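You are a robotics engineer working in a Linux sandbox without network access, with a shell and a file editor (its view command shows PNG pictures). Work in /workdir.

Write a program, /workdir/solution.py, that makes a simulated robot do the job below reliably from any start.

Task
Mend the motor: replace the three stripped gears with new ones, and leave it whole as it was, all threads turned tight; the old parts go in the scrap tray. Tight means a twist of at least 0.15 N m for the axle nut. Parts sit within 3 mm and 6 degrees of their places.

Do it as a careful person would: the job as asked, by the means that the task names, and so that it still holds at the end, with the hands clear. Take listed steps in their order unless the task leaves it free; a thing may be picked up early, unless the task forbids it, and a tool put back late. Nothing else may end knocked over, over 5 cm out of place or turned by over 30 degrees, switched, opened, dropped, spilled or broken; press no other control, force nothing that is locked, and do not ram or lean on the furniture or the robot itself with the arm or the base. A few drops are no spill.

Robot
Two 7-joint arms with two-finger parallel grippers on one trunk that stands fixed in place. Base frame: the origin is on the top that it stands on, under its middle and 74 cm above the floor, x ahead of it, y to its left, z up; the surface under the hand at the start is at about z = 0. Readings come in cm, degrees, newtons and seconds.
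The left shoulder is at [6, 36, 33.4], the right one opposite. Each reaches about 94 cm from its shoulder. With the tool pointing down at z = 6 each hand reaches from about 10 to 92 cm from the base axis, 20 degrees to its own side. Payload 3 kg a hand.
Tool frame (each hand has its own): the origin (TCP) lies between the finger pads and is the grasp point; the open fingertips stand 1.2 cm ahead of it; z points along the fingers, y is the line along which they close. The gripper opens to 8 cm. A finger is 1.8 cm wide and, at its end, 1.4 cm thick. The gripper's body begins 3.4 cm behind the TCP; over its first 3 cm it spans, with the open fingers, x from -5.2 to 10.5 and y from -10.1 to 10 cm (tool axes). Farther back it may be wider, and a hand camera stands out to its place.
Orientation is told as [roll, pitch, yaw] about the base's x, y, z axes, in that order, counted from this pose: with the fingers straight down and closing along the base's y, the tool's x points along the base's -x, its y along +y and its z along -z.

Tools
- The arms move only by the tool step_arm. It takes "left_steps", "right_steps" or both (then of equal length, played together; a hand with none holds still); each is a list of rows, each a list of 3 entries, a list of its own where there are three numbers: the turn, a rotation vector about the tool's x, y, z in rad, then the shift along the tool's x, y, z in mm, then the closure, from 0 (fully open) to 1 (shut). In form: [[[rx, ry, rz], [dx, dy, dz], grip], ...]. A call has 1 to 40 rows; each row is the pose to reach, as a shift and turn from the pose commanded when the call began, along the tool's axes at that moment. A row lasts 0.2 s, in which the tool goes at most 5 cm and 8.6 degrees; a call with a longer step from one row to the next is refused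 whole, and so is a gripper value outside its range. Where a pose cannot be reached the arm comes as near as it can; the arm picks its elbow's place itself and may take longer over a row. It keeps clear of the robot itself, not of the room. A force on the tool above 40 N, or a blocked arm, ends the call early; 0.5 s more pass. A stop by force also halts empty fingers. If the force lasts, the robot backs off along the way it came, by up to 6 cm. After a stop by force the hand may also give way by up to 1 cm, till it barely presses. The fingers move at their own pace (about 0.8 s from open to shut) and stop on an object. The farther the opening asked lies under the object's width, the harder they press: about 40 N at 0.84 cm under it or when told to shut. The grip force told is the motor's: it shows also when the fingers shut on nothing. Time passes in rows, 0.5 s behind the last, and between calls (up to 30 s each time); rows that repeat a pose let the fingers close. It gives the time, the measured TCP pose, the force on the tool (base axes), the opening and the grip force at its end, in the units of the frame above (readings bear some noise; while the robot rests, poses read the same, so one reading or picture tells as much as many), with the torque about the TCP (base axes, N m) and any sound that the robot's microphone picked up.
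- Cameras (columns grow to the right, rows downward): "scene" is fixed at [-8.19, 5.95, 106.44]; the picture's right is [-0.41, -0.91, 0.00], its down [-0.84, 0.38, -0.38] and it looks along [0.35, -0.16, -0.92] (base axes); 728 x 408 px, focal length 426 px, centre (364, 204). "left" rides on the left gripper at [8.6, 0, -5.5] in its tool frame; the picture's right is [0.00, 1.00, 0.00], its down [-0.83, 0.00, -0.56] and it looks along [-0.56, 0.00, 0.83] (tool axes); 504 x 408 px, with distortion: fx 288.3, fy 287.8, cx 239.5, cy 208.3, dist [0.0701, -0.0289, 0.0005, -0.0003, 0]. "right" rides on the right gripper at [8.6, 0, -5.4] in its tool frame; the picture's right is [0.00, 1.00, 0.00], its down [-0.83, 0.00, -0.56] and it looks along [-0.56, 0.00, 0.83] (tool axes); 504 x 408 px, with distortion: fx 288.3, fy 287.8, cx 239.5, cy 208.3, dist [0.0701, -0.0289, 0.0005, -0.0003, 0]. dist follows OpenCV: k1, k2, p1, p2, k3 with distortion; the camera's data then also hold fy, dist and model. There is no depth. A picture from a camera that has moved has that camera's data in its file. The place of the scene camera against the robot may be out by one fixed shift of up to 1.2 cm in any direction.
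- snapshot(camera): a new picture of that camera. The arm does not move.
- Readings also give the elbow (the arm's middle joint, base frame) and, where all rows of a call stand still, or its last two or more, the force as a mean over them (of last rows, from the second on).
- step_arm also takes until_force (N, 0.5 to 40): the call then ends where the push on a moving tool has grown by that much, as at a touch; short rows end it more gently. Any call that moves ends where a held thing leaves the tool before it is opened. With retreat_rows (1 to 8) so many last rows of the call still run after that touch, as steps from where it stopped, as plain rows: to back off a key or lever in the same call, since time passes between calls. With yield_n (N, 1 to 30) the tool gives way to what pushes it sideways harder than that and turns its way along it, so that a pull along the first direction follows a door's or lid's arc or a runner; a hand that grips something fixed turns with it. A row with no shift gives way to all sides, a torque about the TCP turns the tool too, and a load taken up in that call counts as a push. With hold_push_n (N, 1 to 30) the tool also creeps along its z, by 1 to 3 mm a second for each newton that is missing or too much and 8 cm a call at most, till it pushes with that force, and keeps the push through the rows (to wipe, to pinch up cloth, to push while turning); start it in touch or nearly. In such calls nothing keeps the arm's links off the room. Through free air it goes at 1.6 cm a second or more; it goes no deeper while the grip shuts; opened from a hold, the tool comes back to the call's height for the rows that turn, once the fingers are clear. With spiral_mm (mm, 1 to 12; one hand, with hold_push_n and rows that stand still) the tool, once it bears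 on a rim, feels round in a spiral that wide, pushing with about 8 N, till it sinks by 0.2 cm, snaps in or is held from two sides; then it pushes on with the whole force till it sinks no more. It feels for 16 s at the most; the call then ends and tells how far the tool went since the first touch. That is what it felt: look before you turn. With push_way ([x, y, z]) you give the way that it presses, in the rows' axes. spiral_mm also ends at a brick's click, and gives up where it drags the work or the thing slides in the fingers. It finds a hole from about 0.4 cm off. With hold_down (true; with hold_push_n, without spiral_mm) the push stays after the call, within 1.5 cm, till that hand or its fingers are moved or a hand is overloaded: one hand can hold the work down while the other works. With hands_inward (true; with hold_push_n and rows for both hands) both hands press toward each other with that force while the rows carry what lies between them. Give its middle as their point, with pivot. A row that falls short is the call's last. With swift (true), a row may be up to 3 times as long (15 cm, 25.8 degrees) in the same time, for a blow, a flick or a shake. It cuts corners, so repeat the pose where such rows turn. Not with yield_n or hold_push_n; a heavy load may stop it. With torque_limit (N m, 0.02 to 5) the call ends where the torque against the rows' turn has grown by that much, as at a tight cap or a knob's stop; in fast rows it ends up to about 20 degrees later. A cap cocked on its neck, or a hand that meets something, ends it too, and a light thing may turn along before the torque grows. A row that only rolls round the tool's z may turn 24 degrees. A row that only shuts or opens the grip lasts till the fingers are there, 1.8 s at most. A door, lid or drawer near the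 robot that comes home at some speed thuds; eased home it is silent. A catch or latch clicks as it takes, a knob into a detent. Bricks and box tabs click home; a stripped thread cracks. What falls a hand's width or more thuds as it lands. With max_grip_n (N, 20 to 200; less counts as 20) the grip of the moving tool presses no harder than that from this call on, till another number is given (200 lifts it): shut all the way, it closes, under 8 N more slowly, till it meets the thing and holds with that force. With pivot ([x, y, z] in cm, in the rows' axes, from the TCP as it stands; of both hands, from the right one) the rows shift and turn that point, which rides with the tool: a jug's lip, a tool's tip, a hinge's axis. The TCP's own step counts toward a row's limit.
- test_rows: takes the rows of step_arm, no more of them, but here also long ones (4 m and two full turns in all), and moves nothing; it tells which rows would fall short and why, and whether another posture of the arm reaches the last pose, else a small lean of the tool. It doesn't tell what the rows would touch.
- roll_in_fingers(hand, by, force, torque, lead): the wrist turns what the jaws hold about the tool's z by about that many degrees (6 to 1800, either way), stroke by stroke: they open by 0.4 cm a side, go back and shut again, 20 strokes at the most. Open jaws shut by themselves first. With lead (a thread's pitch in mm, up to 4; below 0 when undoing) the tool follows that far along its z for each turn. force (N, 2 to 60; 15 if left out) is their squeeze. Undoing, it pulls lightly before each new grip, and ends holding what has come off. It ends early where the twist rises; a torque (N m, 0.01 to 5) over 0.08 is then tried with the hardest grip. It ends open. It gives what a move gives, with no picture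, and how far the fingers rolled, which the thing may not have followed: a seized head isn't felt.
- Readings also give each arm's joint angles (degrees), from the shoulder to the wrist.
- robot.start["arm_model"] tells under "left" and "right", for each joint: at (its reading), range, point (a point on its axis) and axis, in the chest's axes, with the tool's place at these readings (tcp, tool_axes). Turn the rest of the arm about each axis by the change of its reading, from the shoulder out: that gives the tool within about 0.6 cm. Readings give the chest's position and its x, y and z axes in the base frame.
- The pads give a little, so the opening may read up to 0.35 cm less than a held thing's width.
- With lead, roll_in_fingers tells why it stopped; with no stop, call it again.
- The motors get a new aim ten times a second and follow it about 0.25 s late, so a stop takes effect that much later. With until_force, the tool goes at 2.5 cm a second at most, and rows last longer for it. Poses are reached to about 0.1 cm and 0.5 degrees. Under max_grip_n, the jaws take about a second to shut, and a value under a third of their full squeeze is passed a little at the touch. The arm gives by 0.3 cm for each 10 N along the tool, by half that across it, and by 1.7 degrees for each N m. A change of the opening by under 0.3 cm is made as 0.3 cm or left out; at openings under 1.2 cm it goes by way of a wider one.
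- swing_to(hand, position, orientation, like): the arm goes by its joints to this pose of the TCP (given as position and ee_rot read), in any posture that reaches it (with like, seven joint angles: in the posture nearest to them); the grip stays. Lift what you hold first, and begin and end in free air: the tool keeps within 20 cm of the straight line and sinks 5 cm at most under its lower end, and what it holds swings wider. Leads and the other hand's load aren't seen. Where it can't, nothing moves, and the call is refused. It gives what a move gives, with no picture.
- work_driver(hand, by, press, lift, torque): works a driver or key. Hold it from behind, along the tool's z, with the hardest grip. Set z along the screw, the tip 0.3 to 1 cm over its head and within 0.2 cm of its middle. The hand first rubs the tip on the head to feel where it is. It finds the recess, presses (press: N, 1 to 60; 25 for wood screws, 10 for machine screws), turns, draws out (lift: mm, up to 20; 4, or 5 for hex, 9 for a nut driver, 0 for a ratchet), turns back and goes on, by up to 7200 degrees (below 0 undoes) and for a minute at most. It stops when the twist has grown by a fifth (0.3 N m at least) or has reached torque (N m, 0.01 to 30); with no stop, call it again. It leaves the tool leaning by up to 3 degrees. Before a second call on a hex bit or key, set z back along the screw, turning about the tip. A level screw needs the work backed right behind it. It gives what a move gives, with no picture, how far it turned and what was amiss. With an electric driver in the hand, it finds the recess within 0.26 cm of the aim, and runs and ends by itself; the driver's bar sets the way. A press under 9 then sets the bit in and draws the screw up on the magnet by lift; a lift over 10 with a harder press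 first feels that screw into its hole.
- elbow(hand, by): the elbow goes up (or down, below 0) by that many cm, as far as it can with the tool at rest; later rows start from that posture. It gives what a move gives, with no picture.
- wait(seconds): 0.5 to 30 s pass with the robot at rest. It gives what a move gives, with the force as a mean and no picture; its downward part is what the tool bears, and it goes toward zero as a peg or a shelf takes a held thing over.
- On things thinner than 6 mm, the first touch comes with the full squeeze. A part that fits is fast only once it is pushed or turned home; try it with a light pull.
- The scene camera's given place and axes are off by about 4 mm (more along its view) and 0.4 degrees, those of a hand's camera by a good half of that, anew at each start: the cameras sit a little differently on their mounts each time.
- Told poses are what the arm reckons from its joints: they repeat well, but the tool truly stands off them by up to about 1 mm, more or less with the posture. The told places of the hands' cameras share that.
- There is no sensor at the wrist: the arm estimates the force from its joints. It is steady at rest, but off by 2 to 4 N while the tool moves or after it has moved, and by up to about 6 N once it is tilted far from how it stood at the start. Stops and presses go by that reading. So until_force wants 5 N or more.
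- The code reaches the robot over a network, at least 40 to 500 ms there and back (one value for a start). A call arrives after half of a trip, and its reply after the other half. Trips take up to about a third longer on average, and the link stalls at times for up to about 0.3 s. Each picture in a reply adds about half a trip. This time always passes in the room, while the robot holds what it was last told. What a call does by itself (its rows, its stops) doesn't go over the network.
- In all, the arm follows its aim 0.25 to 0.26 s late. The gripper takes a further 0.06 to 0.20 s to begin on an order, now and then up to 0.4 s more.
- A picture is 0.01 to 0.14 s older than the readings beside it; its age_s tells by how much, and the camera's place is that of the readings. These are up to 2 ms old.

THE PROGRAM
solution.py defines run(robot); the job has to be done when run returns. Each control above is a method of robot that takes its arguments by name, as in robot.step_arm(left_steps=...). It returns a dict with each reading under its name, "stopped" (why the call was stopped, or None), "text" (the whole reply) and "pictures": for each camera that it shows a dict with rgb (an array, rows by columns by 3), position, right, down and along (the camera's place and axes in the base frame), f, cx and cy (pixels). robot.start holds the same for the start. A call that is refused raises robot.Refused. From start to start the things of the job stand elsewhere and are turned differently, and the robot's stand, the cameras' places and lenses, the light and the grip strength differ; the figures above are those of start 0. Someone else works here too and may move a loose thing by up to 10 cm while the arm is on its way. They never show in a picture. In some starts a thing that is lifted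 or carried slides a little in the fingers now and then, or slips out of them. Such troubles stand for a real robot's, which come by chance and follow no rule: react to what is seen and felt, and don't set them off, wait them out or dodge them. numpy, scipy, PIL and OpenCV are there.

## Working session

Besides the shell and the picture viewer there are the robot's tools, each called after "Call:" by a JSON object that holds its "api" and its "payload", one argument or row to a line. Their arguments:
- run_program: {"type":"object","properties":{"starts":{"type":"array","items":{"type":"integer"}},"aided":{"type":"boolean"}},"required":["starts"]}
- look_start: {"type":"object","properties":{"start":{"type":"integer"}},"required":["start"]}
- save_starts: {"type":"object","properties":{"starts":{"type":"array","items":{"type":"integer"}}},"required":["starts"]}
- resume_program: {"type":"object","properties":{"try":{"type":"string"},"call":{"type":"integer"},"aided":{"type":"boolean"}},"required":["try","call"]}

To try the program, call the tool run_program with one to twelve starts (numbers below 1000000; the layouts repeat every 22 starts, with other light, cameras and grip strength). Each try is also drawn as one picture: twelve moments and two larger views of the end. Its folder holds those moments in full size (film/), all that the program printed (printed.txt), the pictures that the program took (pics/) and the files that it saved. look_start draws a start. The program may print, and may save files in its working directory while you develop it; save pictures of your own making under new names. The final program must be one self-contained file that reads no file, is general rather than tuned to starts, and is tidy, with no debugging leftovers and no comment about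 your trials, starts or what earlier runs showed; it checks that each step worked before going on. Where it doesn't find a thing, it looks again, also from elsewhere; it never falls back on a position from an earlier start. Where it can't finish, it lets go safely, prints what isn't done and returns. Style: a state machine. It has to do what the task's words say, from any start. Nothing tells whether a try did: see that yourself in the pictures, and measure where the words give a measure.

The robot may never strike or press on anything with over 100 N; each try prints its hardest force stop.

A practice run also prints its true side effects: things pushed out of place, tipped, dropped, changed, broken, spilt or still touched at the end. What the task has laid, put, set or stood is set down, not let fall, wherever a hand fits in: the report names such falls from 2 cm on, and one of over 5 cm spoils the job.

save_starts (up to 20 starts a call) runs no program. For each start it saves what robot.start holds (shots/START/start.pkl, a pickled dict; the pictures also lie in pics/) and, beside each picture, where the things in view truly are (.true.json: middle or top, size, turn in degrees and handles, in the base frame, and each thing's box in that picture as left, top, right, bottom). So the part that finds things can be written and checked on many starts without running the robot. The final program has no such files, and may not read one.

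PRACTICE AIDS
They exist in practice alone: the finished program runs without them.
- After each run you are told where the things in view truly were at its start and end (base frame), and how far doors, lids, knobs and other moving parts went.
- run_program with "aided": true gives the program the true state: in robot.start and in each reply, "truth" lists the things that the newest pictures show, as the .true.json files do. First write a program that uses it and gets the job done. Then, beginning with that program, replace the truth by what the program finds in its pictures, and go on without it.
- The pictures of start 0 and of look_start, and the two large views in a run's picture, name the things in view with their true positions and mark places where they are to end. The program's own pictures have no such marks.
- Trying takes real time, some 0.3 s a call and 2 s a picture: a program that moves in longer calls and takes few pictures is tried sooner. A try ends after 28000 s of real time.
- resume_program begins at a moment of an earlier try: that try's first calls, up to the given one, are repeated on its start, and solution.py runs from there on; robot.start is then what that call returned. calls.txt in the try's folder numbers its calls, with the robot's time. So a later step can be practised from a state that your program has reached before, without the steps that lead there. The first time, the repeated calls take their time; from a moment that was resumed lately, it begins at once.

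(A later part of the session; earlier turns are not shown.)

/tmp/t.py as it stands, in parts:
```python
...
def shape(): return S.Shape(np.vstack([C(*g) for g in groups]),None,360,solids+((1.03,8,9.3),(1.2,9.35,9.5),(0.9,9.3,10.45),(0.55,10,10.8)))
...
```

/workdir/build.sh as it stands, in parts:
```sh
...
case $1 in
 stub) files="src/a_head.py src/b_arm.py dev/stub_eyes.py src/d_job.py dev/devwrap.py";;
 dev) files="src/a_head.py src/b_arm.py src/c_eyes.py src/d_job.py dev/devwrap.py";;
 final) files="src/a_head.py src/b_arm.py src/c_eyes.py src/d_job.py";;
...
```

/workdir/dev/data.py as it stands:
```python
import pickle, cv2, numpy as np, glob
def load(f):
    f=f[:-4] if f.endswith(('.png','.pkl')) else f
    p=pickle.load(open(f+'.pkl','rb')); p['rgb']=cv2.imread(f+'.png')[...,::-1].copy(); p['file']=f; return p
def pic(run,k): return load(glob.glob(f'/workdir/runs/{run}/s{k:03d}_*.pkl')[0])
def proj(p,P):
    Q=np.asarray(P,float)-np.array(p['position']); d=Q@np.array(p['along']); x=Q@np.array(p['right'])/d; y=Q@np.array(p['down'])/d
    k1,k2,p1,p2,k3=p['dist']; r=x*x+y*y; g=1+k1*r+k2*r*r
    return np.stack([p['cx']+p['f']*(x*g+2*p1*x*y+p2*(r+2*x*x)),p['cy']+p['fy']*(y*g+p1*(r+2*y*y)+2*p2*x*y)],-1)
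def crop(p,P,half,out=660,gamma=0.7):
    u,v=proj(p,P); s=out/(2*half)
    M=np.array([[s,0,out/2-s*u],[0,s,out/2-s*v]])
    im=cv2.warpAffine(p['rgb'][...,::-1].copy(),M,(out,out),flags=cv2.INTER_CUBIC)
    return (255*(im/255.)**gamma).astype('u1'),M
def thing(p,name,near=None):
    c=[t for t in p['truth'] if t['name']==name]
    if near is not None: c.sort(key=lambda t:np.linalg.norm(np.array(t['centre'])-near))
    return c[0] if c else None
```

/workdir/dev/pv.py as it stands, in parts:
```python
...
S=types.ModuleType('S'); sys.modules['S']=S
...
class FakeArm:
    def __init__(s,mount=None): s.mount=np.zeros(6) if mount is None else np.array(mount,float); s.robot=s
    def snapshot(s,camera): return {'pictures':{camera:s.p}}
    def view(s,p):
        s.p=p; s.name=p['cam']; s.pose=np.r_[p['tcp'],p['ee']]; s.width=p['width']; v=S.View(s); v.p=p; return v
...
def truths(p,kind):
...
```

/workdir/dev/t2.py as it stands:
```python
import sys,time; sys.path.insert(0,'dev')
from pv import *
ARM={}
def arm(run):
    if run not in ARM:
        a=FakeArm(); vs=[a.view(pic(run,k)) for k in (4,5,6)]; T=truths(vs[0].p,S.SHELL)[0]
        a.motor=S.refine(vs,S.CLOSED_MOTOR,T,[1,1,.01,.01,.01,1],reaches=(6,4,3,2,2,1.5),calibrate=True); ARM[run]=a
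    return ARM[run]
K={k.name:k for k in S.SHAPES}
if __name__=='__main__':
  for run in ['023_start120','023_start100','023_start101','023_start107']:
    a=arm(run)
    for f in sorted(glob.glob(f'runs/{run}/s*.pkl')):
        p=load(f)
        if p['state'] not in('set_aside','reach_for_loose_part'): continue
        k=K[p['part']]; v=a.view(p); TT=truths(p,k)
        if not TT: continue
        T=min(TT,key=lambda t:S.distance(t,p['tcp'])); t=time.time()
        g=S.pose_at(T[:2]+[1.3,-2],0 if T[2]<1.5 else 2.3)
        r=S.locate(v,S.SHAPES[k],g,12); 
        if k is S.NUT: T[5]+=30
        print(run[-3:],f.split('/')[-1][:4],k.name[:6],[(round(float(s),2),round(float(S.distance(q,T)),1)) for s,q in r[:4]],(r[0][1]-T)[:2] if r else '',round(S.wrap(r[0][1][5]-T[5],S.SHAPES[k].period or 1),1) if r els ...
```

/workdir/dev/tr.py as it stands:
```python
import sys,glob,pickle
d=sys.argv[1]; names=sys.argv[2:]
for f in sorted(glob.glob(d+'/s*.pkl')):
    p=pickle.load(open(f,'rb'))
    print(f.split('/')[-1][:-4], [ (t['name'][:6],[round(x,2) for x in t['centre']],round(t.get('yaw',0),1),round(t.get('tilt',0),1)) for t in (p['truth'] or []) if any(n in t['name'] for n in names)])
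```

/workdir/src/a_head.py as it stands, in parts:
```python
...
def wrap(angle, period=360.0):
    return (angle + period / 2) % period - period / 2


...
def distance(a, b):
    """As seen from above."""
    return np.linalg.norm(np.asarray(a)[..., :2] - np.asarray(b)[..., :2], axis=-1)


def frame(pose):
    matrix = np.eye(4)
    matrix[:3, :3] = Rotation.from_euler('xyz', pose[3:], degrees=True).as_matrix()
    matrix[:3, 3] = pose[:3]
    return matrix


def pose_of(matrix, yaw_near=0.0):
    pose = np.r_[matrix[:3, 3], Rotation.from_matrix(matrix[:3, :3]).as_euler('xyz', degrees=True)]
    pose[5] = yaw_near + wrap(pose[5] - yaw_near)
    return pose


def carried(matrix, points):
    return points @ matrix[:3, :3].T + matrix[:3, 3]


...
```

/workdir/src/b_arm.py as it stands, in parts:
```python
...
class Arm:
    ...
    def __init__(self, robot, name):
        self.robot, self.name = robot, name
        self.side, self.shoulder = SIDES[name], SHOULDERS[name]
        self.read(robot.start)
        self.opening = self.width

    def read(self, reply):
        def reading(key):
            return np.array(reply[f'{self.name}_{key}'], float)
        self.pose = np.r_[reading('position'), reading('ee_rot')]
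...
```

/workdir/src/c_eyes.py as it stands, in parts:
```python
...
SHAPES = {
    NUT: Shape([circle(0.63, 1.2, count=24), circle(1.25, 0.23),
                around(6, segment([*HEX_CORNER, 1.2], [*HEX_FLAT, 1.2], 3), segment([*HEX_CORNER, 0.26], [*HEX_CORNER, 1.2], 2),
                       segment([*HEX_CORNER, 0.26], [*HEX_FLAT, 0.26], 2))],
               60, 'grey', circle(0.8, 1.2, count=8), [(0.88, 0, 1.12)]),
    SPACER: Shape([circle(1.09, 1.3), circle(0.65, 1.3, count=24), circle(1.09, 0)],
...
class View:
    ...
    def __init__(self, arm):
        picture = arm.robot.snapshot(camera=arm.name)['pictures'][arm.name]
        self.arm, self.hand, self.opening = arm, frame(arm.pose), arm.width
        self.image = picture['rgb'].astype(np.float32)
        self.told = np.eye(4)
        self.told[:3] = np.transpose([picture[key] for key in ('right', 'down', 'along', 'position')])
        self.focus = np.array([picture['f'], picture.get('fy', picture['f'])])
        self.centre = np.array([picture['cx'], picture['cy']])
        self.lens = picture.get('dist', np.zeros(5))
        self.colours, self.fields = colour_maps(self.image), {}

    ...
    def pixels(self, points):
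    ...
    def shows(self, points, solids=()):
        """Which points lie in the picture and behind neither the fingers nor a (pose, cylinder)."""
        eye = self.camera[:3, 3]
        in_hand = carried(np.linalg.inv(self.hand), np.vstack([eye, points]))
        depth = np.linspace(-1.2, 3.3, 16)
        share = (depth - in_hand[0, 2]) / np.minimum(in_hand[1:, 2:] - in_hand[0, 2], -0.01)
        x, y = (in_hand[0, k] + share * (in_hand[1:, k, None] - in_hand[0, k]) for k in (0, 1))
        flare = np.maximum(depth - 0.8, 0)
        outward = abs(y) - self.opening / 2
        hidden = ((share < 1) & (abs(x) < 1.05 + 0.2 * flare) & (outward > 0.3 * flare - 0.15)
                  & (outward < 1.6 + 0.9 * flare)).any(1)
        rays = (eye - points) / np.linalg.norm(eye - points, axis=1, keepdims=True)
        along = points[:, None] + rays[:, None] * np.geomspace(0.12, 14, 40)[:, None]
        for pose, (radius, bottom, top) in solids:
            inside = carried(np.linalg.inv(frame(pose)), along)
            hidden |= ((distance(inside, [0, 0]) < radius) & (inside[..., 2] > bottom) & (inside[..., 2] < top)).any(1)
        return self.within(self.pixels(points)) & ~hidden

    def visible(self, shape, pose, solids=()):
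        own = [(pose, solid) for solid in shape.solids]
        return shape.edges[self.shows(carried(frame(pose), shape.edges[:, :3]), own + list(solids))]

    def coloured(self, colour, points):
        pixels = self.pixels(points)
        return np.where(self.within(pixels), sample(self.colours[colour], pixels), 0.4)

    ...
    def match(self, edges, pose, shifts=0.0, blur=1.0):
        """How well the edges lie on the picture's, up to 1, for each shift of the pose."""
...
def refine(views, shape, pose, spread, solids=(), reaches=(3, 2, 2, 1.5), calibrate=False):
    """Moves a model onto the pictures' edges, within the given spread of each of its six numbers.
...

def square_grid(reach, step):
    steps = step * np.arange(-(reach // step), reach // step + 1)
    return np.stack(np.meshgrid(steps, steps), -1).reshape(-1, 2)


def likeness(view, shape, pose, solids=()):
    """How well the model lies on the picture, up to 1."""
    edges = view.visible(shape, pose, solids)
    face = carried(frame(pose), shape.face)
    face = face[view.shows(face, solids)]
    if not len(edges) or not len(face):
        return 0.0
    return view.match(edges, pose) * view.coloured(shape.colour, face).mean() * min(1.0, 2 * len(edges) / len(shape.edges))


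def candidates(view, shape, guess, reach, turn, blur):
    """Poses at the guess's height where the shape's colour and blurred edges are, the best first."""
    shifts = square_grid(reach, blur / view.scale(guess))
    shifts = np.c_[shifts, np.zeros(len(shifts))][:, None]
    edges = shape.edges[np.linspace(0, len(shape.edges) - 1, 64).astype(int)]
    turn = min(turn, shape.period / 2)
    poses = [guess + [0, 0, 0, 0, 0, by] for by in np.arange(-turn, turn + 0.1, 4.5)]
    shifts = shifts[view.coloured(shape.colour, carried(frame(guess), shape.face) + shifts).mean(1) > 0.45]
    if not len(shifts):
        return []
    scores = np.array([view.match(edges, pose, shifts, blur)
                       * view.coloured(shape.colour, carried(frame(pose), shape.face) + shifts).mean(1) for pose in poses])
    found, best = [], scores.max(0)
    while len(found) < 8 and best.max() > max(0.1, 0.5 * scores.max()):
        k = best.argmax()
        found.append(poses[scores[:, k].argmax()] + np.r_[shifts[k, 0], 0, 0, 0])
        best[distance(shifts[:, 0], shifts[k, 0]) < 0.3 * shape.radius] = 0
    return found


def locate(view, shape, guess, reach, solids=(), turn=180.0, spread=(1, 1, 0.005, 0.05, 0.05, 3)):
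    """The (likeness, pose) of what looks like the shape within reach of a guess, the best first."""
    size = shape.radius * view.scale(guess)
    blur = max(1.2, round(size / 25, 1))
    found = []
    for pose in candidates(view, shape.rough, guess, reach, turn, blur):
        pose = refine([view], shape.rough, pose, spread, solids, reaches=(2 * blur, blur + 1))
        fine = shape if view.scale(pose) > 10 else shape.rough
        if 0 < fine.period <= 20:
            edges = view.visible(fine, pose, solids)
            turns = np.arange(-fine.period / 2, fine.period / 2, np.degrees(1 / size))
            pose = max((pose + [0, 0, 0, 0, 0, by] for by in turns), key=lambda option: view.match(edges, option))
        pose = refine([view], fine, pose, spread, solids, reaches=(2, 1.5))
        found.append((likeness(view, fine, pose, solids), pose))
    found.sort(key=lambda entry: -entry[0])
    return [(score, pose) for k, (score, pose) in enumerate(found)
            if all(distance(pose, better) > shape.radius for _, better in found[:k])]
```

View /workdir/v/a.png

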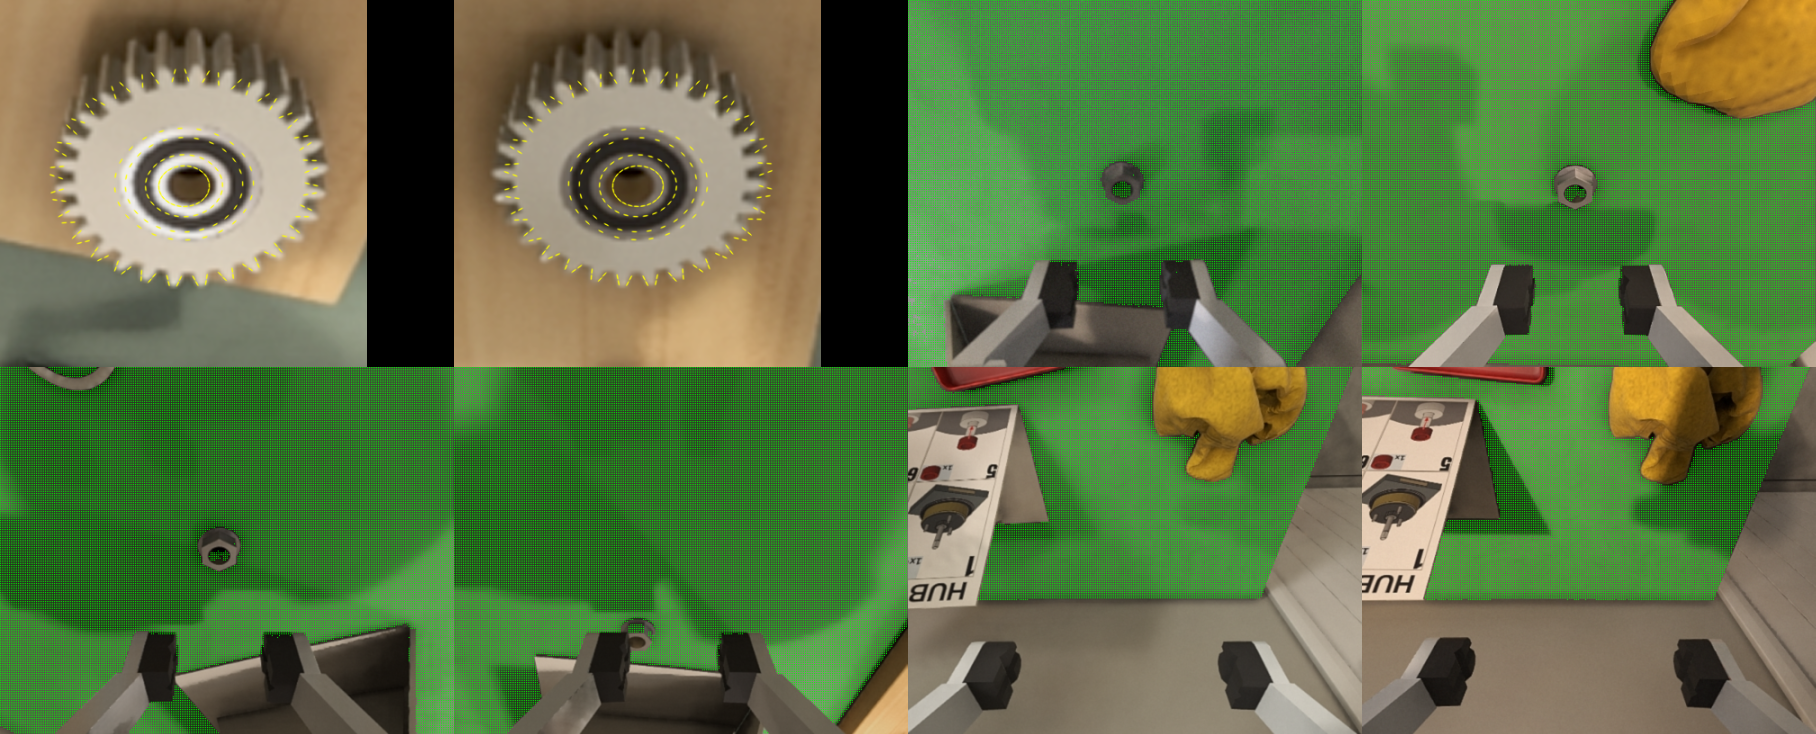

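```bash
cd /workdir && python - <<'E'
s=open('src/c_eyes.py').read()
s=s.replace('''        rays = (eye - points) / np.linalg.norm(eye - points, axis=1, keepdims=True)
        along = points[:, None] + rays[:, None] * np.geomspace(0.12, 14, 40)[:, None]
        for pose, (radius, bottom, top) in solids:
            inside = carried(np.linalg.inv(frame(pose)), along)
''','''        rays = (eye - points) / np.linalg.norm(eye - points, axis=1, keepdims=True)
        for pose, (radius, bottom, top) in solids:
            along = points[:, None] + rays[:, None] * np.geomspace(0.12, 14, 40)[:, None]
            inside = carried(np.linalg.inv(frame(pose)), along)
''')
a=s.index('def square_grid')
b=s.index('def likeness')
s=s[:a]+'''def level_shifts(reach, step):
    steps = step * np.arange(-(reach // step), reach // step + 1)
    return np.stack(np.meshgrid(steps, steps, [0]), -1).reshape(-1, 1, 3)


def turned(pose, by):
    return pose + [0, 0, 0, 0, 0, by]


'''+s[b:]
a=s.index('def candidates')
s=s[:a]+'''def candidates(view, shape, guess, reach, turn, blur):
    """Poses at the guess's height where the shape's colour and blurred edges are, the best first."""
    face = carried(frame(guess), shape.face)
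    shifts = level_shifts(reach, blur / view.scale(guess))
    shifts = shifts[view.coloured(shape.colour, face + shifts).mean(1) > 0.45]
    shifts = shifts[view.shows(face.mean(0) + shifts[:, 0]) | (distance(shifts[:, 0], [0, 0]) < 1)]
    if not len(shifts):
        return []
    edges = shape.edges[np.linspace(0, len(shape.edges) - 1, 48).astype(int)]
    turn = min(turn, shape.period / 2)
    poses = [turned(guess, by) for by in np.arange(-turn, turn + 0.1, 4.5)]
    scores = np.array([view.match(edges, pose, shifts, blur)
                       * view.coloured(shape.colour, carried(frame(pose), shape.face) + shifts).mean(1) for pose in poses])
    found, best = [], scores.max(0)
    while len(found) < 8 and best.max() > max(0.1, 0.5 * scores.max()):
        k = best.argmax()
        found.append(poses[scores[:, k].argmax()] + np.r_[shifts[k, 0], 0, 0, 0])
        best[distance(shifts[:, 0], shifts[k, 0]) < 0.3 * shape.radius] = 0
    return found


def nudged(view, shape, pose, solids):
    """The best pose within a few pixels, at any turn of a finely repeating shape."""
    edges, scale = view.visible(shape, pose, solids), view.scale(pose)
    shifts = level_shifts(3.3 / scale, 0.8 / scale)
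    turn = shape.period / 2 if shape.period <= 20 else 3
    poses = [turned(pose, by) for by in np.arange(-turn, turn + 0.01, np.degrees(1.2 / (shape.radius * scale)))]
    scores = np.array([view.match(edges, option, shifts) for option in poses])
    k, n = np.unravel_index(scores.argmax(), scores.shape)
    return poses[k] + np.r_[shifts[n, 0], 0, 0, 0]


def locate(view, shape, guess, reach, solids=(), turn=180.0, spread=(1, 1, 0.005, 0.05, 0.05, 3)):
    """The (likeness, pose) of what looks like the shape within reach of a guess, the best first."""
    blur = max(1.4, round(shape.radius * view.scale(guess) / 25, 1))
    found = []
    for pose in candidates(view, shape.rough, guess, reach, turn, blur):
        pose = refine([view], shape.rough, pose, spread, solids, reaches=(2 * blur, blur + 1))
        fine = shape if view.scale(pose) > 10 else shape.rough
        pose = refine([view], fine, nudged(view, fine, pose, solids), spread, solids, reaches=(2, 1.5))
        found.append((likeness(view, fine, pose, solids), pose))
    found.sort(key=lambda entry: -entry[0])
    return [(score, pose) for k, (score, pose) in enumerate(found)
            if all(distance(pose, better) > shape.radius for _, better in found[:k])]
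'''
open('src/c_eyes.py','w').write(s)
E
python dev/t1.py | cut -c1-170 | head -5; python dev/t2.py | grep -v -e spacer -e hub
cat > dev/t4.py <<'E'
from t2 import *
ims=[]
for run in ['023_start120','023_start100','023_start101','023_start107']:
    a=arm(run)
    for f in sorted(glob.glob(f'runs/{run}/s*.pkl')):
        p=load(f)
        if p['width']>4.5 or p['state'] not in('lift','fit','scrap') : continue
        k=K[p['part']]; v=a.view(p); TT=truths(p,k)
        if not TT or p['width']>k.width+.3: continue
        T=min(TT,key=lambda t:np.linalg.norm(t[:3]+[0,0,k.grip_height]-p['tcp'])); t=time.time(); T[4]=0
        if k is S.NUT: T[5]+=30
        H=np.linalg.inv(v.hand); o=''
        for sp in ([1,1,.005,.05,.05,3],[1,1,.2,.05,.05,3],[1,1,.2,1.5,1.5,3]):
            r=S.locate(v,S.SHAPES[k],T,.6,spread=sp)
            if not r: o+='none'; continue
            q=r[0][1]; d=S.pose_of(H@S.frame(q))-S.pose_of(H@S.frame(T)); d[5]=S.wrap(d[5],S.SHAPES[k].period or 1)
            o+=f" | {r[0][0]:.2f} {d[:3] if sp[2]>.1 else d[:2]} {d[3:].round(1) if sp[3]>1 else ''}"
        print(run[-3:],f.split('/')[-1][:4],k.name[:6],S.pose_of(H@S.frame(T))[:3],o)
E
python dev/t4.py
```

```text
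100 motor [0.48] [0.22 0.47] tray [0.87] [0.25 0.31] -0.3 gears [(0.95, 0.6), (0.94, 0.6), (0.93, 0.6), (0.51, 22.4)] leaf [0.81] [-0.24  0.2  -0.26] 4.6
101 motor [0.57] [ 0.18 -0.16] tray [0.86] [0.15 0.3 ] 0.3 gears [(0.94, 0.4), (0.89, 0.4), (0.89, 0.5)] leaf [0.58] [ 0.25  0.04 -0.21] 3.1
102 motor [0.58] [0.06 0.2 ] tray [0.81] [ 0.29 -0.44] -0.4 gears [(0.89, 0.2), (0.88, 0.2), (0.86, 0.3), (0.5, 22.1)] leaf [0.92] [ 0.1   0.03 -0.25] 3.2
103 motor [0.49, 0.1] [-0.24 -0.04] tray [0.83] [ 0.02 -0.87] 0.8 gears [(0.94, 0.3), (0.93, 0.3), (0.93, 0.3), (0.51, 21.9)] leaf [0.82] [ 0.11 -0.17  0.4 ] 3.0
104 motor [0.57] [ 0.25 -0.63] tray [0.89] [ 0.3  -0.42] -0.0 gears [(0.94, 0.8), (0.94, 1.0), (0.93, 0.7)] leaf [0.67] [-0.08  1.68 -0.25] 3.8
120 s009 axle n [(0.81, 0.1)] [ 0.08 -0.07] 0.5 0.6
120 s020 retain [(0.85, 0.1)] [ 0.02 -0.11] 0.3 0.6
120 s033 new ge [(0.94, 7.6), (0.85, 0.1), (0.13, 10.2), (0.11, 8.1)] [ 1.37 -7.48] 4.7 0.7
120 s037 new ge [(0.88, 0.1)] [ 0.12 -0.08] 0.4 0.5
120 s041 new ge [(0.88, 0.1)] [ 0.07 -0.07] 0.4 0.3
120 s046 retain [(0.86, 0.1)] [ 0.02 -0.07] 0.3 0.6
120 s058 axle n [(0.61, 0.1), (0.19, 7.9), (0.16, 6.3), (0.16, 4.6)] [ 0.06 -0.02] 0.1 1.8
100 s009 axle n [(0.44, 0.2), (0.18, 14.8), (0.1, 11.8), (0.01, 12.5)] [-0.11  0.21] -1.3 1.2
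100 s019 retain [(0.7, 0.1)] [-0.09  0.1 ] -0.4 1.2
101 s009 axle n [(0.59, 0.2)] [0.07 0.15] 0.6 0.9
107 s009 axle n [(0.7, 0.2)] [-0.19 -0.01] -0.2 0.3
107 s019 retain [(0.81, 0.2)] [-0.14 -0.09] -0.3 1.1
120 s008 axle n [-0.04  0.   -1.98]  | 0.75 [-0.09 -0.04]  | 0.75 [-0.08 -0.04 -0.01]  | 0.74 [-0.12 -0.06  0.01] [-0.8  0.6 -0.1]
120 s011 spacer [ 0.06  0.02 -1.35]  | 0.92 [-0.04 -0.02]  | 0.90 [-0.15 -0.03  0.08]  | 0.91 [-0.1  -0.02  0.06] [-0.4  0.4 -0. ]
120 s014 hub sh [-0.11  0.   -7.99]  | 0.70 [-0.12 -0.04]  | 0.69 [-0.12 -0.04  0.04]  | 0.70 [-0.11 -0.03  0.04] [-0.2 -0.1 -0.1]
120 s018 retain [ 1.17  0.05 -1.52]  | 0.85 [ 0.04 -0.13]  | 0.85 [ 0.   -0.13  0.07]  | 0.85 [-0.   -0.13  0.08] [-0.3  0.   0. ]
120 s022 stripp [ 0.    0.03 -1.38]  | 0.68 [0.   0.03]  | 0.67 [-0.07  0.03  0.05]  | 0.67 [-0.07  0.03  0.04] [-0.1 -0.1  0.3]
120 s023 stripp [ 0.02  0.04 -1.38]  | 0.74 [-0.1  -0.04]  | 0.72 [-0.15 -0.04  0.03]  | 0.72 [-0.15 -0.04  0.03] [-0.   0.   0.5]
120 s026 stripp [ 0.01  0.03 -1.38]  | 0.65 [ 0.12 -0.06]  | 0.66 [ 0.09 -0.06  0.02]  | 0.66 [ 0.12 -0.05  0.  ] [ 0.5 -0.2 -0.4]
120 s027 stripp [ 0.    0.01 -1.4 ]  | 0.68 [ 0.16 -0.12]  | 0.66 [ 0.06 -0.12  0.06]  | 0.66 [ 0.07 -0.12  0.05] [ 0.1 -0.2 -0.2]
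120 s030 stripp [ 0.06  0.   -1.42]  | 0.71 [-0.12 -0.12]  | 0.70 [-0.13 -0.12  0.  ]  | 0.71 [-0.12 -0.12 -0.  ] [-0.  -0.1 -0.2]
120 s031 stripp [-0.01  0.08 -1.43]  | 0.69 [-0.08 -0.11]  | 0.68 [-0.11 -0.11  0.02]  | 0.68 [-0.1  -0.11  0.02] [ 0.  -0.1 -0.6]
120 s034 new ge [ 0.04 -0.   -1.42]  | 0.80 [-0.09 -0.04]  | 0.79 [-0.16 -0.04  0.05]  | 0.80 [-0.17 -0.06  0.05] [ 1.   0.1 -0.2]
120 s035 new ge [-0.01 -0.   -1.48]  | 0.81 [0.06 0.08]  | 0.80 [-0.04  0.08  0.06]  | 0.82 [-0.07  0.07  0.08] [ 0.9 -0.1 -0.4]
120 s038 new ge [ 0.04  0.02 -1.41]  | 0.72 [-0.17 -0.12]  | 0.74 [-0.1  -0.12 -0.05]  | 0.75 [-0.13 -0.1  -0.03] [-0.9  0.3  0. ]
120 s039 new ge [-0.03 -0.04 -1.36]  | 0.65 [ 0.07 -0.  ]  | 0.64 [ 0.1  -0.   -0.02]  | 0.65 [ 0.07  0.02 -0.01] [-1.1  0.4 -0.5]
120 s042 new ge [ 0.32  0.05 -1.33]  | 0.76 [ 0.   -0.18]  | 0.76 [-0.01 -0.19  0.01]  | 0.76 [ 0.01 -0.19  0.01] [ 0.1 -0.7  0.2]
120 s044 new ge [-0.13  0.03 -1.55]  | 0.75 [ 0.01 -0.15]  | 0.75 [-0.02 -0.15  0.02]  | 0.75 [-0.01 -0.15  0.02] [-0.   0.   0.3]
120 s048 retain [ 1.16 -0.02 -1.63]  | 0.77 [ 0.04 -0.07]  | 0.74 [-0.06 -0.07  0.13]  | 0.74 [-0.07 -0.07  0.13] [-0.8 -0.3 -0.7]
120 s051 hub sh [ 0.03  0.02 -7.95]  | 0.71 [-0.05 -0.09]  | 0.69 [-0.05 -0.09  0.05]  | 0.68 [-0.02 -0.09  0.06] [-0.2  0.3  0.4]
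120 s052 hub sh [ 0.01 -0.01 -7.9 ]  | 0.73 [-0.15 -0.01]  | 0.73 [-0.15 -0.01  0.  ]  | 0.71 [-0.11 -0.01  0.02] [-0.1  0.5 -0.5]
120 s055 spacer [ 0.1  -0.02 -1.43]  | 0.92 [ 0.04 -0.07]  | 0.89 [-0.1  -0.07  0.11]  | 0.89 [-0.07 -0.07  0.1 ] [-0.3  0.4 -0. ]
120 s056 spacer [ 0.04  0.08 -1.37]  | 0.90 [-0.05 -0.08]  | 0.88 [-0.19 -0.09  0.1 ]  | 0.89 [-0.12 -0.08  0.06] [-0.5  0.4 -0. ]
100 s008 axle n [ 0.03  0.05 -1.71]  | 0.63 [-0.09 -0.19]  | 0.63 [-0.04 -0.19 -0.04]  | 0.63 [-0.09 -0.2  -0.02] [-0.5 -0.5  0.4]
100 s011 spacer [ 0.05  0.01 -1.39]  | 0.92 [-0.11 -0.16]  | 0.91 [-0.16 -0.16  0.04]  | 0.94 [-0.13 -0.16  0.03] [-0.1 -0.5  0. ]
100 s014 hub sh [ 0.01 -0.01 -7.93]  | 0.69 [-0.11 -0.1 ]  | 0.69 [-0.12 -0.1   0.01]  | 0.68 [-0.11 -0.11  0.01] [-0.1 -0.  -0.3]
100 s018 retain [ 1.22 -0.01 -1.48]  | 0.79 [-0.15  0.16]  | 0.79 [-0.17  0.16 -0.11]  | 0.78 [-0.16  0.17 -0.11] [-0.4 -0.1 -0.2]
100 s021 stripp [-0.02  0.06 -1.35]  | 0.71 [ 0.06 -0.18]  | 0.71 [ 0.05 -0.18  0.01]  | 0.71 [ 0.07 -0.19 -0.  ] [-0.5 -0.1 -0.6]
101 s008 axle n [ 0.03 -0.09 -1.57]  | 0.58 [-0.09  0.11]  | 0.61 [-0.17  0.11  0.06]  | 0.61 [-0.18  0.1   0.06] [0.  0.4 9.4]
101 s011 spacer [ 0.14 -0.09 -1.34]  | 0.96 [-0.17  0.08]  | 0.95 [-0.3   0.08  0.09]  | 0.95 [-0.27  0.07  0.08] [-0.2 -0.2 -0. ]
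101 s015 spacer [ 0.14 -0.03 -1.34]  | 0.87 [0.04 0.18]  | 0.86 [-0.06  0.19  0.08]  | 0.86 [-0.03  0.19  0.06] [ 0.4 -0.4  0. ]
107 s008 axle n [-0.04  0.02 -1.57]  | 0.64 [ 0.05 -0.15]  | 0.64 [ 0.   -0.15  0.03]  | 0.62 [ 0.08 -0.15 -0.01] [-0.8 -0.6  0.4]
107 s011 spacer [ 0.   -0.03 -1.32]  | 0.80 [ 0.03 -0.13]  | 0.78 [-0.06 -0.12  0.06]  | 0.77 [-0.02 -0.13  0.05] [-0.5 -0.3  0. ]
107 s014 hub sh [ 0.04  0.03 -7.89]  | 0.70 [ 0.05 -0.16]  | 0.71 [ 0.05 -0.15 -0.02]  | 0.70 [ 0.1  -0.16 -0.01] [-0.3 -0.4 -0.3]
107 s018 retain [ 1.23 -0.05 -1.57]  | 0.85 [-0.19  0.  ]  | 0.84 [-0.26  0.   -0.09]  | 0.85 [-0.26  0.01 -0.09] [-0.7  0.2 -0.5]
107 s021 stripp [ 0.    0.07 -1.44]  | 0.48 [ 0.19 -0.09]  | 0.47 [ 0.11 -0.08  0.05]  | 0.47 [ 0.12 -0.08  0.04] [ 0.1 -0.2 -0.8]
```

```bash
cd /workdir && cat > dev/t5.py <<'E'
from t2 import *
for run in ['023_start120','023_start100']:
    a=arm(run); print(a.mount)
    for f in sorted(glob.glob(f'runs/{run}/s*.pkl'))[4:40]:
        p=load(f)
        if p['state'] not in('lift','fit','scrap','survey') or (p['width']>4.5 and p['state']!='survey'): continue
        v=a.view(p); R=np.linalg.inv(v.hand)@v.told
        # finger gap centre in the picture
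        k=K[p['part']]; o=''
        if p['state']!='survey':
            T=min(truths(p,k),key=lambda t:np.linalg.norm(t[:3]+[0,0,k.grip_height]-p['tcp'])); T[4]=0
            if k is S.NUT: T[5]+=30
            q=S.locate(v,S.SHAPES[k],T,.6)[0][1]; o=v.pixels(q[:3]+[0,0,k.height]), S.pose_of(np.linalg.inv(v.hand)@S.frame(q))[:3],(q-T)[:2]
        print(f.split('/')[-1][:14],R[:3,3],np.degrees(R[:3,0]).round(1)[[0,2]],p['tcp'],p['ee'][2],*o)
E
python dev/t5.py
```

```text
[-0.16 -0.01  0.28 -0.29 -0.07  0.01]
s004_survey_ax [-8.47 -0.09  5.39] [-0.1 -0. ] [14.95, 12.0, 23.03] 29.9
s005_survey_ax [-8.62  0.11  5.42] [0.  0.1] [15.0, 11.96, 23.08] -150.3
s006_survey_ax [-8.68 -0.02  5.39] [-0.2  0. ] [15.01, 11.97, 19.2] 120.0
s008_lift_axle [-8.68 -0.02  5.43] [-0.1 -0. ] [14.99, 12.03, 20.88] 119.4 [243.83 314.79] [-0.13 -0.04 -1.98] [ 0.08 -0.06]
s011_lift_spac [-8.64 -0.    5.41] [-0.1  0. ] [15.05, 11.95, 18.8] 120.1 [244.22 338.22] [ 0.03  0.   -1.35] [ 0.04 -0.02]
s014_lift_hub. [-8.69 -0.01  5.4 ] [-0.1  0. ] [14.9, 12.09, 25.29] 120.1 [244.99 337.18] [-0.23 -0.03 -7.97] [ 0.09 -0.08]
s018_lift_reta [-8.49 -0.06  5.45] [-0.1 -0.1] [15.1, 12.05, 19.32] -0.3 [243.76 328.54] [ 1.21 -0.08 -1.49] [ 0.05 -0.13]
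s022_lift_stri [-8.63  0.08  5.44] [-0.1 -0. ] [11.6, 11.93, 18.78] 179.8 [244.01 332.51] [ 0.01  0.07 -1.38] [-0.   -0.03]
s023_scrap_str [-8.68  0.    5.42] [-0.1  0.1] [25.04, 37.41, 8.78] 135.1 [244.08 332.43] [-0.07 -0.   -1.38] [ 0.09 -0.04]
s026_lift_stri [-8.45 -0.    5.4 ] [-0. -0.] [16.67, 9.09, 18.78] -50.2 [244.03 332.89] [ 0.13 -0.03 -1.38] [ 0.04 -0.13]
s027_scrap_str [-8.51 -0.08  5.42] [-0.1 -0.1] [28.09, 30.58, 8.9] -15.1 [244.11 332.97] [ 0.16 -0.1  -1.4 ] [ 0.12 -0.16]
s030_lift_stri [-8.6  -0.09  5.38] [-0.1 -0. ] [16.67, 14.94, 18.82] 60.2 [243.91 332.02] [-0.06 -0.12 -1.42] [ 0.04 -0.16]
s031_scrap_str [-8.66 -0.02  5.38] [-0.1 -0. ] [24.78, 26.21, 8.83] 89.9 [243.85 332.12] [-0.09 -0.03 -1.43] [ 0.11 -0.08]
s034_lift_new. [-8.69 -0.04  5.4 ] [-0.1  0.1] [20.51, -3.25, 8.72] 114.9 [244.13 332.47] [-0.04 -0.04 -1.42] [ 0.07 -0.06]
s035_fit_new.p [-8.63  0.08  5.38] [-0.1  0. ] [11.69, 11.99, 18.78] 174.6 [244.13 332.1 ] [ 0.05  0.08 -1.48] [-0.07 -0.08]
s038_lift_new. [-8.62 -0.07  5.37] [-0.1 -0. ] [21.73, -10.62, 8.71] 101.4 [243.59 330.53] [-0.14 -0.1  -1.41] [ 0.15 -0.15]
s039_fit_new.p [-8.47 -0.01  5.45] [-0.2 -0.1] [16.65, 9.18, 18.76] -56.5 [243.58 330.46] [ 0.03 -0.04 -1.36] [ 0.03 -0.06]
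[ 0.12  0.08  0.13 -0.2   0.17  0.08]
s004_survey_ax [-8.67  0.1   5.5 ] [0. 0.] [14.95, 1.99, 23.04] -30.2
s005_survey_ax [-8.44 -0.1   5.52] [-0.1 -0.1] [14.98, 2.04, 23.07] 150.2
s006_survey_ax [-8.64 -0.12  5.51] [0.1 0. ] [15.02, 2.0, 19.23] -120.1
s008_lift_axle [-8.67 -0.13  5.51] [ 0. -0.] [14.96, 2.05, 20.51] -115.4 [235.12 317.52] [-0.06 -0.14 -1.71] [-0.13  0.17]
s011_lift_spac [-8.65 -0.13  5.51] [ 0. -0.] [15.01, 2.05, 18.74] -120.1 [234.87 328.81] [-0.06 -0.15 -1.39] [-0.09  0.17]
s014_lift_hub. [-8.62 -0.1   5.5 ] [ 0.1 -0. ] [14.94, 2.02, 25.33] -119.8 [234.74 332.69] [-0.1  -0.11 -7.93] [-0.03  0.15]
s018_lift_reta [-8.63  0.14  5.43] [-0.1  0.1] [15.14, 2.01, 19.42] 0.0 [234.9  321.55] [ 1.07  0.15 -1.61] [-0.19  0.16]
s021_lift_stri [-8.48 -0.12  5.52] [ 0.  -0.1] [11.58, 2.06, 18.75] 179.9 [235.14 325.13] [ 0.04 -0.12 -1.35] [-0.06  0.18]
```

```bash
cd /workdir && python - <<'E'
s=open('src/c_eyes.py').read()
s=s.replace('''        self.told = np.eye(4)
        self.told[:3] = np.transpose([picture[key] for key in ('right', 'down', 'along', 'position')])
''','''        self.told = np.eye(4)
        self.told[:3, :3] = np.transpose([picture[key] for key in ('right', 'down', 'along')])
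        self.told[:3, 3] = carried(self.hand, arm.camera_place)
''')
open('src/c_eyes.py','w').write(s)
s=open('src/b_arm.py').read()
s=s.replace('''        self.opening = self.width

''','''        self.opening = self.width
        self.camera_place = carried(np.linalg.inv(frame(self.pose)), np.array(robot.start['pictures'][name]['position']))
        self.mount = np.zeros(6)    # how the camera truly sits, seen from its told place

''',1)
open('src/b_arm.py','w').write(s)
s=open('dev/pv.py').read()
s=s.replace("s.robot=s\n","s.robot=s; s.camera_place=np.array([-8.6,0,5.45])\n")
open('dev/pv.py','w').write(s)
E
python dev/t2.py | cut -c1-120; python dev/t4.py | cut -d'|' -f1,2,4; python - <<'E'
import sys; sys.path.insert(0,'/workdir/dev')
from t2 import *
for run in sorted(glob.glob('/workdir/runs/022_*')):
    a=arm(run.split('/')[-1]); print(a.mount,a.motor[[0,1,5]])
E
```

```text
120 s009 axle n [(0.81, 0.0)] [-0.03 -0.  ] 0.6 0.5
120 s012 spacer [(0.93, 0.0)] [-0.04 -0.02] -0.0 0.2
120 s015 hub sh [(0.72, 0.1)] [-0.04 -0.04] 0.4 0.4
120 s020 retain [(0.85, 0.0)] [-0.03  0.03] 0.4 0.5
120 s033 new ge [(0.94, 7.6), (0.85, 0.1), (0.13, 10.2), (0.1, 8.2)] [ 1.33 -7.48] 4.8 0.6
120 s037 new ge [(0.88, 0.0)] [0.03 0.03] 0.5 0.4
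120 s041 new ge [(0.88, 0.1)] [-0.02  0.06] 0.5 0.3
120 s046 retain [(0.86, 0.0)] [0.   0.01] 0.5 0.5
120 s050 hub sh [(0.71, 0.0)] [0.01 0.01] 0.5 0.4
120 s054 spacer [(0.93, 0.1)] [-0.02  0.05] -0.0 0.2
120 s058 axle n [(0.61, 0.1), (0.2, 7.9), (0.18, 4.7), (0.15, 6.5)] [0.08 0.07] -0.5 2.0
100 s009 axle n [(0.44, 0.0), (0.15, 15.1), (0.15, 12.0), (0.03, 12.8)] [-0.   -0.03] -1.4 1.1
100 s012 spacer [(0.87, 0.1)] [-0.06 -0.08] 0.0 0.2
100 s015 hub sh [(0.56, 0.0)] [ 0.03 -0.01] -0.4 0.5
100 s019 retain [(0.72, 0.0)] [0.02 0.  ] -0.3 0.9
101 s009 axle n [(0.6, 0.0)] [ 0.01 -0.02] 0.6 0.9
101 s014 spacer [(0.85, 0.1)] [0.11 0.03] -0.0 0.2
107 s009 axle n [(0.7, 0.1)] [-0.08  0.03] -0.1 0.3
107 s012 spacer [(0.9, 0.1)] [0.06 0.04] -0.0 0.2
107 s015 hub sh [(0.64, 0.1)] [0.04 0.04] -0.5 0.5
107 s019 retain [(0.82, 0.1)] [-0.1  -0.02] -0.0 1.1
120 s008 axle n [-0.04  0.   -1.98]  | 0.73 [-0.04  0.03]  | 0.73 [-0.02  0.01 -0.02] [-1.   0.5 -0. ]
120 s011 spacer [ 0.06  0.02 -1.35]  | 0.91 [-0.01  0.03]  | 0.91 [-0.04  0.03  0.04] [-0.5  0.6 -0. ]
120 s014 hub sh [-0.11  0.   -7.99]  | 0.71 [-0.    0.01]  | 0.70 [0.03 0.01 0.03] [-0.2  0.2 -0.1]
120 s018 retain [ 1.17  0.05 -1.52]  | 0.85 [-0.04 -0.03]  | 0.85 [-0.1  -0.03  0.03] [-0.1  0.3  0. ]
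120 s022 stripp [ 0.    0.03 -1.38]  | 0.67 [-0.02  0.  ]  | 0.66 [-0.02  0.    0.01] [-0.  -0.2  0.5]
120 s023 stripp [ 0.02  0.04 -1.38]  | 0.72 [-0.05  0.01]  | 0.72 [-0.06  0.01  0.  ] [-0.2 -0.1  0.5]
120 s026 stripp [ 0.01  0.03 -1.38]  | 0.65 [-0.02 -0.  ]  | 0.65 [-0.08 -0.01  0.03] [-0.4  0.1 -0.2]
120 s027 stripp [ 0.    0.01 -1.4 ]  | 0.68 [0.03 0.01]  | 0.67 [0.01 0.01 0.02] [ 0.1 -0.4 -0.2]
120 s030 stripp [ 0.06  0.   -1.42]  | 0.70 [-0.07  0.02]  | 0.70 [-0.11  0.02  0.03] [-0.1 -0.1 -0.2]
120 s031 stripp [-0.01  0.08 -1.43]  | 0.69 [ 0.03 -0.05]  | 0.69 [-0.03 -0.05  0.04] [-0.  -0.3 -0.4]
120 s034 new ge [ 0.04 -0.   -1.42]  | 0.80 [0.01 0.06]  | 0.80 [-0.07  0.04  0.05] [ 1.   0.2 -0.1]
120 s035 new ge [-0.01 -0.   -1.48]  | 0.81 [0.13 0.06]  | 0.82 [-0.01  0.04  0.09] [ 0.8  0.1 -0.2]
120 s038 new ge [ 0.04  0.02 -1.41]  | 0.73 [-0.11 -0.  ]  | 0.73 [-0.09  0.01 -0.01] [-0.6  0.3  0. ]
120 s039 new ge [-0.03 -0.04 -1.36]  | 0.64 [-0.12  0.05]  | 0.64 [-0.07  0.08 -0.04] [-1.   0.2 -0.4]
120 s042 new ge [ 0.32  0.05 -1.33]  | 0.75 [-0.1  -0.02]  | 0.77 [-0.03 -0.03 -0.06] [ 0.2 -0.7  0.3]
120 s044 new ge [-0.13  0.03 -1.55]  | 0.75 [-0.03  0.02]  | 0.75 [-0.03  0.02 -0.01] [-0.1 -0.2  0.3]
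120 s048 retain [ 1.16 -0.02 -1.63]  | 0.76 [-0.03  0.04]  | 0.74 [-0.16  0.04  0.1 ] [-0.6 -0.1 -0.6]
120 s051 hub sh [ 0.03  0.02 -7.95]  | 0.71 [-0.05  0.03]  | 0.68 [-0.01  0.03  0.04] [-0.   0.5  0.4]
120 s052 hub sh [ 0.01 -0.01 -7.9 ]  | 0.72 [-0.05  0.08]  | 0.71 [ 0.01  0.07 -0.  ] [-0.   0.7 -0.4]
120 s055 spacer [ 0.1  -0.02 -1.43]  | 0.92 [-0.02  0.07]  | 0.88 [-0.07  0.05  0.06] [-0.2  0.7 -0. ]
120 s056 spacer [ 0.04  0.08 -1.37]  | 0.89 [-0.02 -0.02]  | 0.88 [-0.02 -0.02  0.02] [-0.5  0.6 -0. ]
100 s008 axle n [ 0.03  0.05 -1.71]  | 0.62 [ 0.05 -0.07]  | 0.62 [ 0.04 -0.07 -0.01] [-0.4 -0.6  0.4]
100 s011 spacer [ 0.05  0.01 -1.39]  | 0.95 [ 0.02 -0.03]  | 0.94 [-0.02 -0.02  0.04] [-0.  -0.6 -0. ]
100 s014 hub sh [ 0.01 -0.01 -7.93]  | 0.69 [-0.04 -0.  ]  | 0.68 [-0.04 -0.    0.03] [-0.1  0.  -0.3]
100 s018 retain [ 1.22 -0.01 -1.48]  | 0.80 [-0.06  0.02]  | 0.80 [-0.09  0.03 -0.02] [-0.3 -0.  -0.2]
100 s021 stripp [-0.02  0.06 -1.35]  | 0.70 [ 0.   -0.07]  | 0.69 [-0.01 -0.07  0.01] [-0.4 -0.  -0.5]
101 s008 axle n [ 0.03 -0.09 -1.57]  | 0.64 [0.09 0.09]  | 0.65 [-0.    0.08  0.06] [-0.1  0.6  0.2]
101 s011 spacer [ 0.14 -0.09 -1.34]  | 0.96 [-0.02  0.08]  | 0.95 [-0.12  0.08  0.08] [-0.2 -0.3 -0. ]
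101 s015 spacer [ 0.14 -0.03 -1.34]  | 0.88 [0.06 0.04]  | 0.86 [-0.02  0.04  0.07] [ 0.5 -0.4 -0. ]
107 s008 axle n [-0.04  0.02 -1.57]  | 0.63 [0.08 0.05]  | 0.63 [ 0.1   0.04 -0.01] [-0.6 -0.2  0.5]
107 s011 spacer [ 0.   -0.03 -1.32]  | 0.82 [0.04 0.1 ]  | 0.80 [0.   0.1  0.03] [-0.2  0.1  0. ]
107 s014 hub sh [ 0.04  0.03 -7.89]  | 0.69 [0.05 0.05]  | 0.70 [0.03 0.03 0.03] [-0.3  0.2 -0.2]
107 s018 retain [ 1.23 -0.05 -1.57]  | 0.85 [-0.05  0.1 ]  | 0.85 [-0.08  0.11 -0.01] [-0.4 -0.3 -0.3]
107 s021 stripp [ 0.    0.07 -1.44]  | 0.48 [0.2 0. ]  | 0.47 [ 0.11 -0.    0.05] [-0.2  0.3 -0.8]
[0.14 0.22 0.12 0.   0.13 0.04] [ 15.     2.04 -90.04]
[-0.24 -0.12  0.47 -0.21  0.04  0.11] [ 15.06  -8.   -89.81]
[-0.01 -0.08 -0.16 -0.25  0.12  0.08] [ 14.97  -7.98 -90.06]
[-0.02 -0.04 -0.23  0.03 -0.04 -0.05] [ 15.02   2.05 -90.28]
[ 0.04 -0.03 -0.01 -0.07 -0.63 -0.32] [ 15.02  -7.98 -88.95]
[-0.07  0.    0.29 -0.4   0.03  0.03] [ 14.95  -8.   -89.98]
[ 0.16  0.01 -0.01  0.87  0.   -0.02] [ 15.02  -8.01 -89.69]
[0.01 0.1  0.27 0.08 0.15 0.04] [ 14.97  -8.02 -90.32]
[ 0.13 -0.13  0.23  0.23 -0.12 -0.04] [ 14.98   2.02 -89.36]
[-0.16 -0.36 -0.01 -0.64  0.08  0.06] [ 15.02  -7.95 -90.2 ]
[ 0.05  0.23 -0.11 -0.05  0.09  0.06] [ 14.98   2.   -90.  ]
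[-0.17 -0.04  0.33 -0.4  -0.04 -0.01] [ 15.    12.01 -89.98]
```

```bash
cd /workdir && for r in 023_start100 023_start101 023_start107 023_start120 021_start0 021_start10 021_start12; do echo == $r; grep -v -e '^  #' -e '^   pic' -e '^   test' -e STATE -e '^  \.' runs/$r/log.txt | cut -c1-150 | head -8; grep -B4 -e 'held thing' runs/$r/log.txt | cut -c1-190; done; python dev/tr.py runs/023_start101 spacer | sed -n 11,17p
```

```text
== 023_start100
Traceback (most recent call last):
  File "solution.py", line 770, in run
    try: _run(_Log(robot))
         ~~~~^^^^^^^^^^^^^
  File "solution.py", line 726, in run
    Job(robot).run()
    ~~~~~~~~~~~~~~^^
  File "solution.py", line 348, in run
== 023_start101
set_aside: the part has left the fingers
FOUND [ 56.3   47.4    0.05 180.     0.   -55.  ]
set_aside: no way leads there
set_aside: no way leads there
set_aside: no way leads there
set_aside: no way leads there
real seconds 403
   pic s011_lift_spacer (call 57)
STATE set_aside spacer
  . SPOT spacer [array([ 53.98,  32.16,   1.34,  -0.2 ,   0.1 , -49.76])]
  # 59 265.7 r329   [47.53,28.66,18.81] [0.0,0.4,-58.2] [-0.7,-0.6,-0.4] 2.12 [8.7,-7.2,1.3,151.2,-0.1,36.2,-48.0]  
  # 60 267.2 r330   [54.02,32.1,13.85] [-0.6,0.0,-50.0] [-0.2,0.2,0.3] 0.0 [5.9,8.5,-1.3,140.8,1.2,31.1,-46.4] STOP stopped in row 6 (left hand): the held thing left the tool ['heard: thud']
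== 023_start107
Traceback (most recent call last):
  File "solution.py", line 770, in run
    try: _run(_Log(robot))
         ~~~~^^^^^^^^^^^^^
  File "solution.py", line 726, in run
    Job(robot).run()
    ~~~~~~~~~~~~~~^^
  File "solution.py", line 348, in run
== 023_start120
set_aside: stopped in row 3 (right hand): the arm was blocked; the commanded pose is now the measured one
SPIRAL
set_aside: no way leads there
lift: stopped in row 2 (right hand): the arm was blocked; the commanded pose is now the measured one
MOVED [ 45.3 -12.8   0.    0.    0.   40. ]
reach_for_loose_part: no way leads there
FOUND [ 45.3 -12.8   0.    0.    0.   40. ]
reach_for_loose_part: no way leads there
== 021_start0
set_aside: no way leads there
set_aside: no way leads there
set_aside: no way leads there
set_aside: no way leads there
set_aside: no way leads there
real seconds 562
== 021_start10
set_aside: no way leads there
set_aside: no way leads there
set_aside: no way leads there
set_aside: no way leads there
set_aside: no way leads there
real seconds 454
== 021_start12
set_aside: no way leads there
set_aside: no way leads there
set_aside: no way leads there
set_aside: no way leads there
set_aside: no way leads there
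real seconds 505
s010_reach_into_motor_spacer [('axle s', [15.0, -8.0, 13.7], -90.0, 0)]
s011_lift_spacer [('axle s', [14.9, -8.0, 18.1], -90.0, 0)]
s012_recover_spacer [('axle s', [56.3, 47.4, 0.7], -55.0, 180)]
s013_search_spacer [('axle s', [56.3, 47.4, 0.7], -55.0, 180)]
s014_reach_for_loose_part_spacer [('axle s', [56.3, 47.4, 0.7], -55.0, 180)]
s015_lift_spacer [('axle s', [56.3, 47.3, 5.7], -55.0, 180)]
s016_recover_spacer [('axle s', [56.3, 47.3, 5.7], -55.0, 180)]
```

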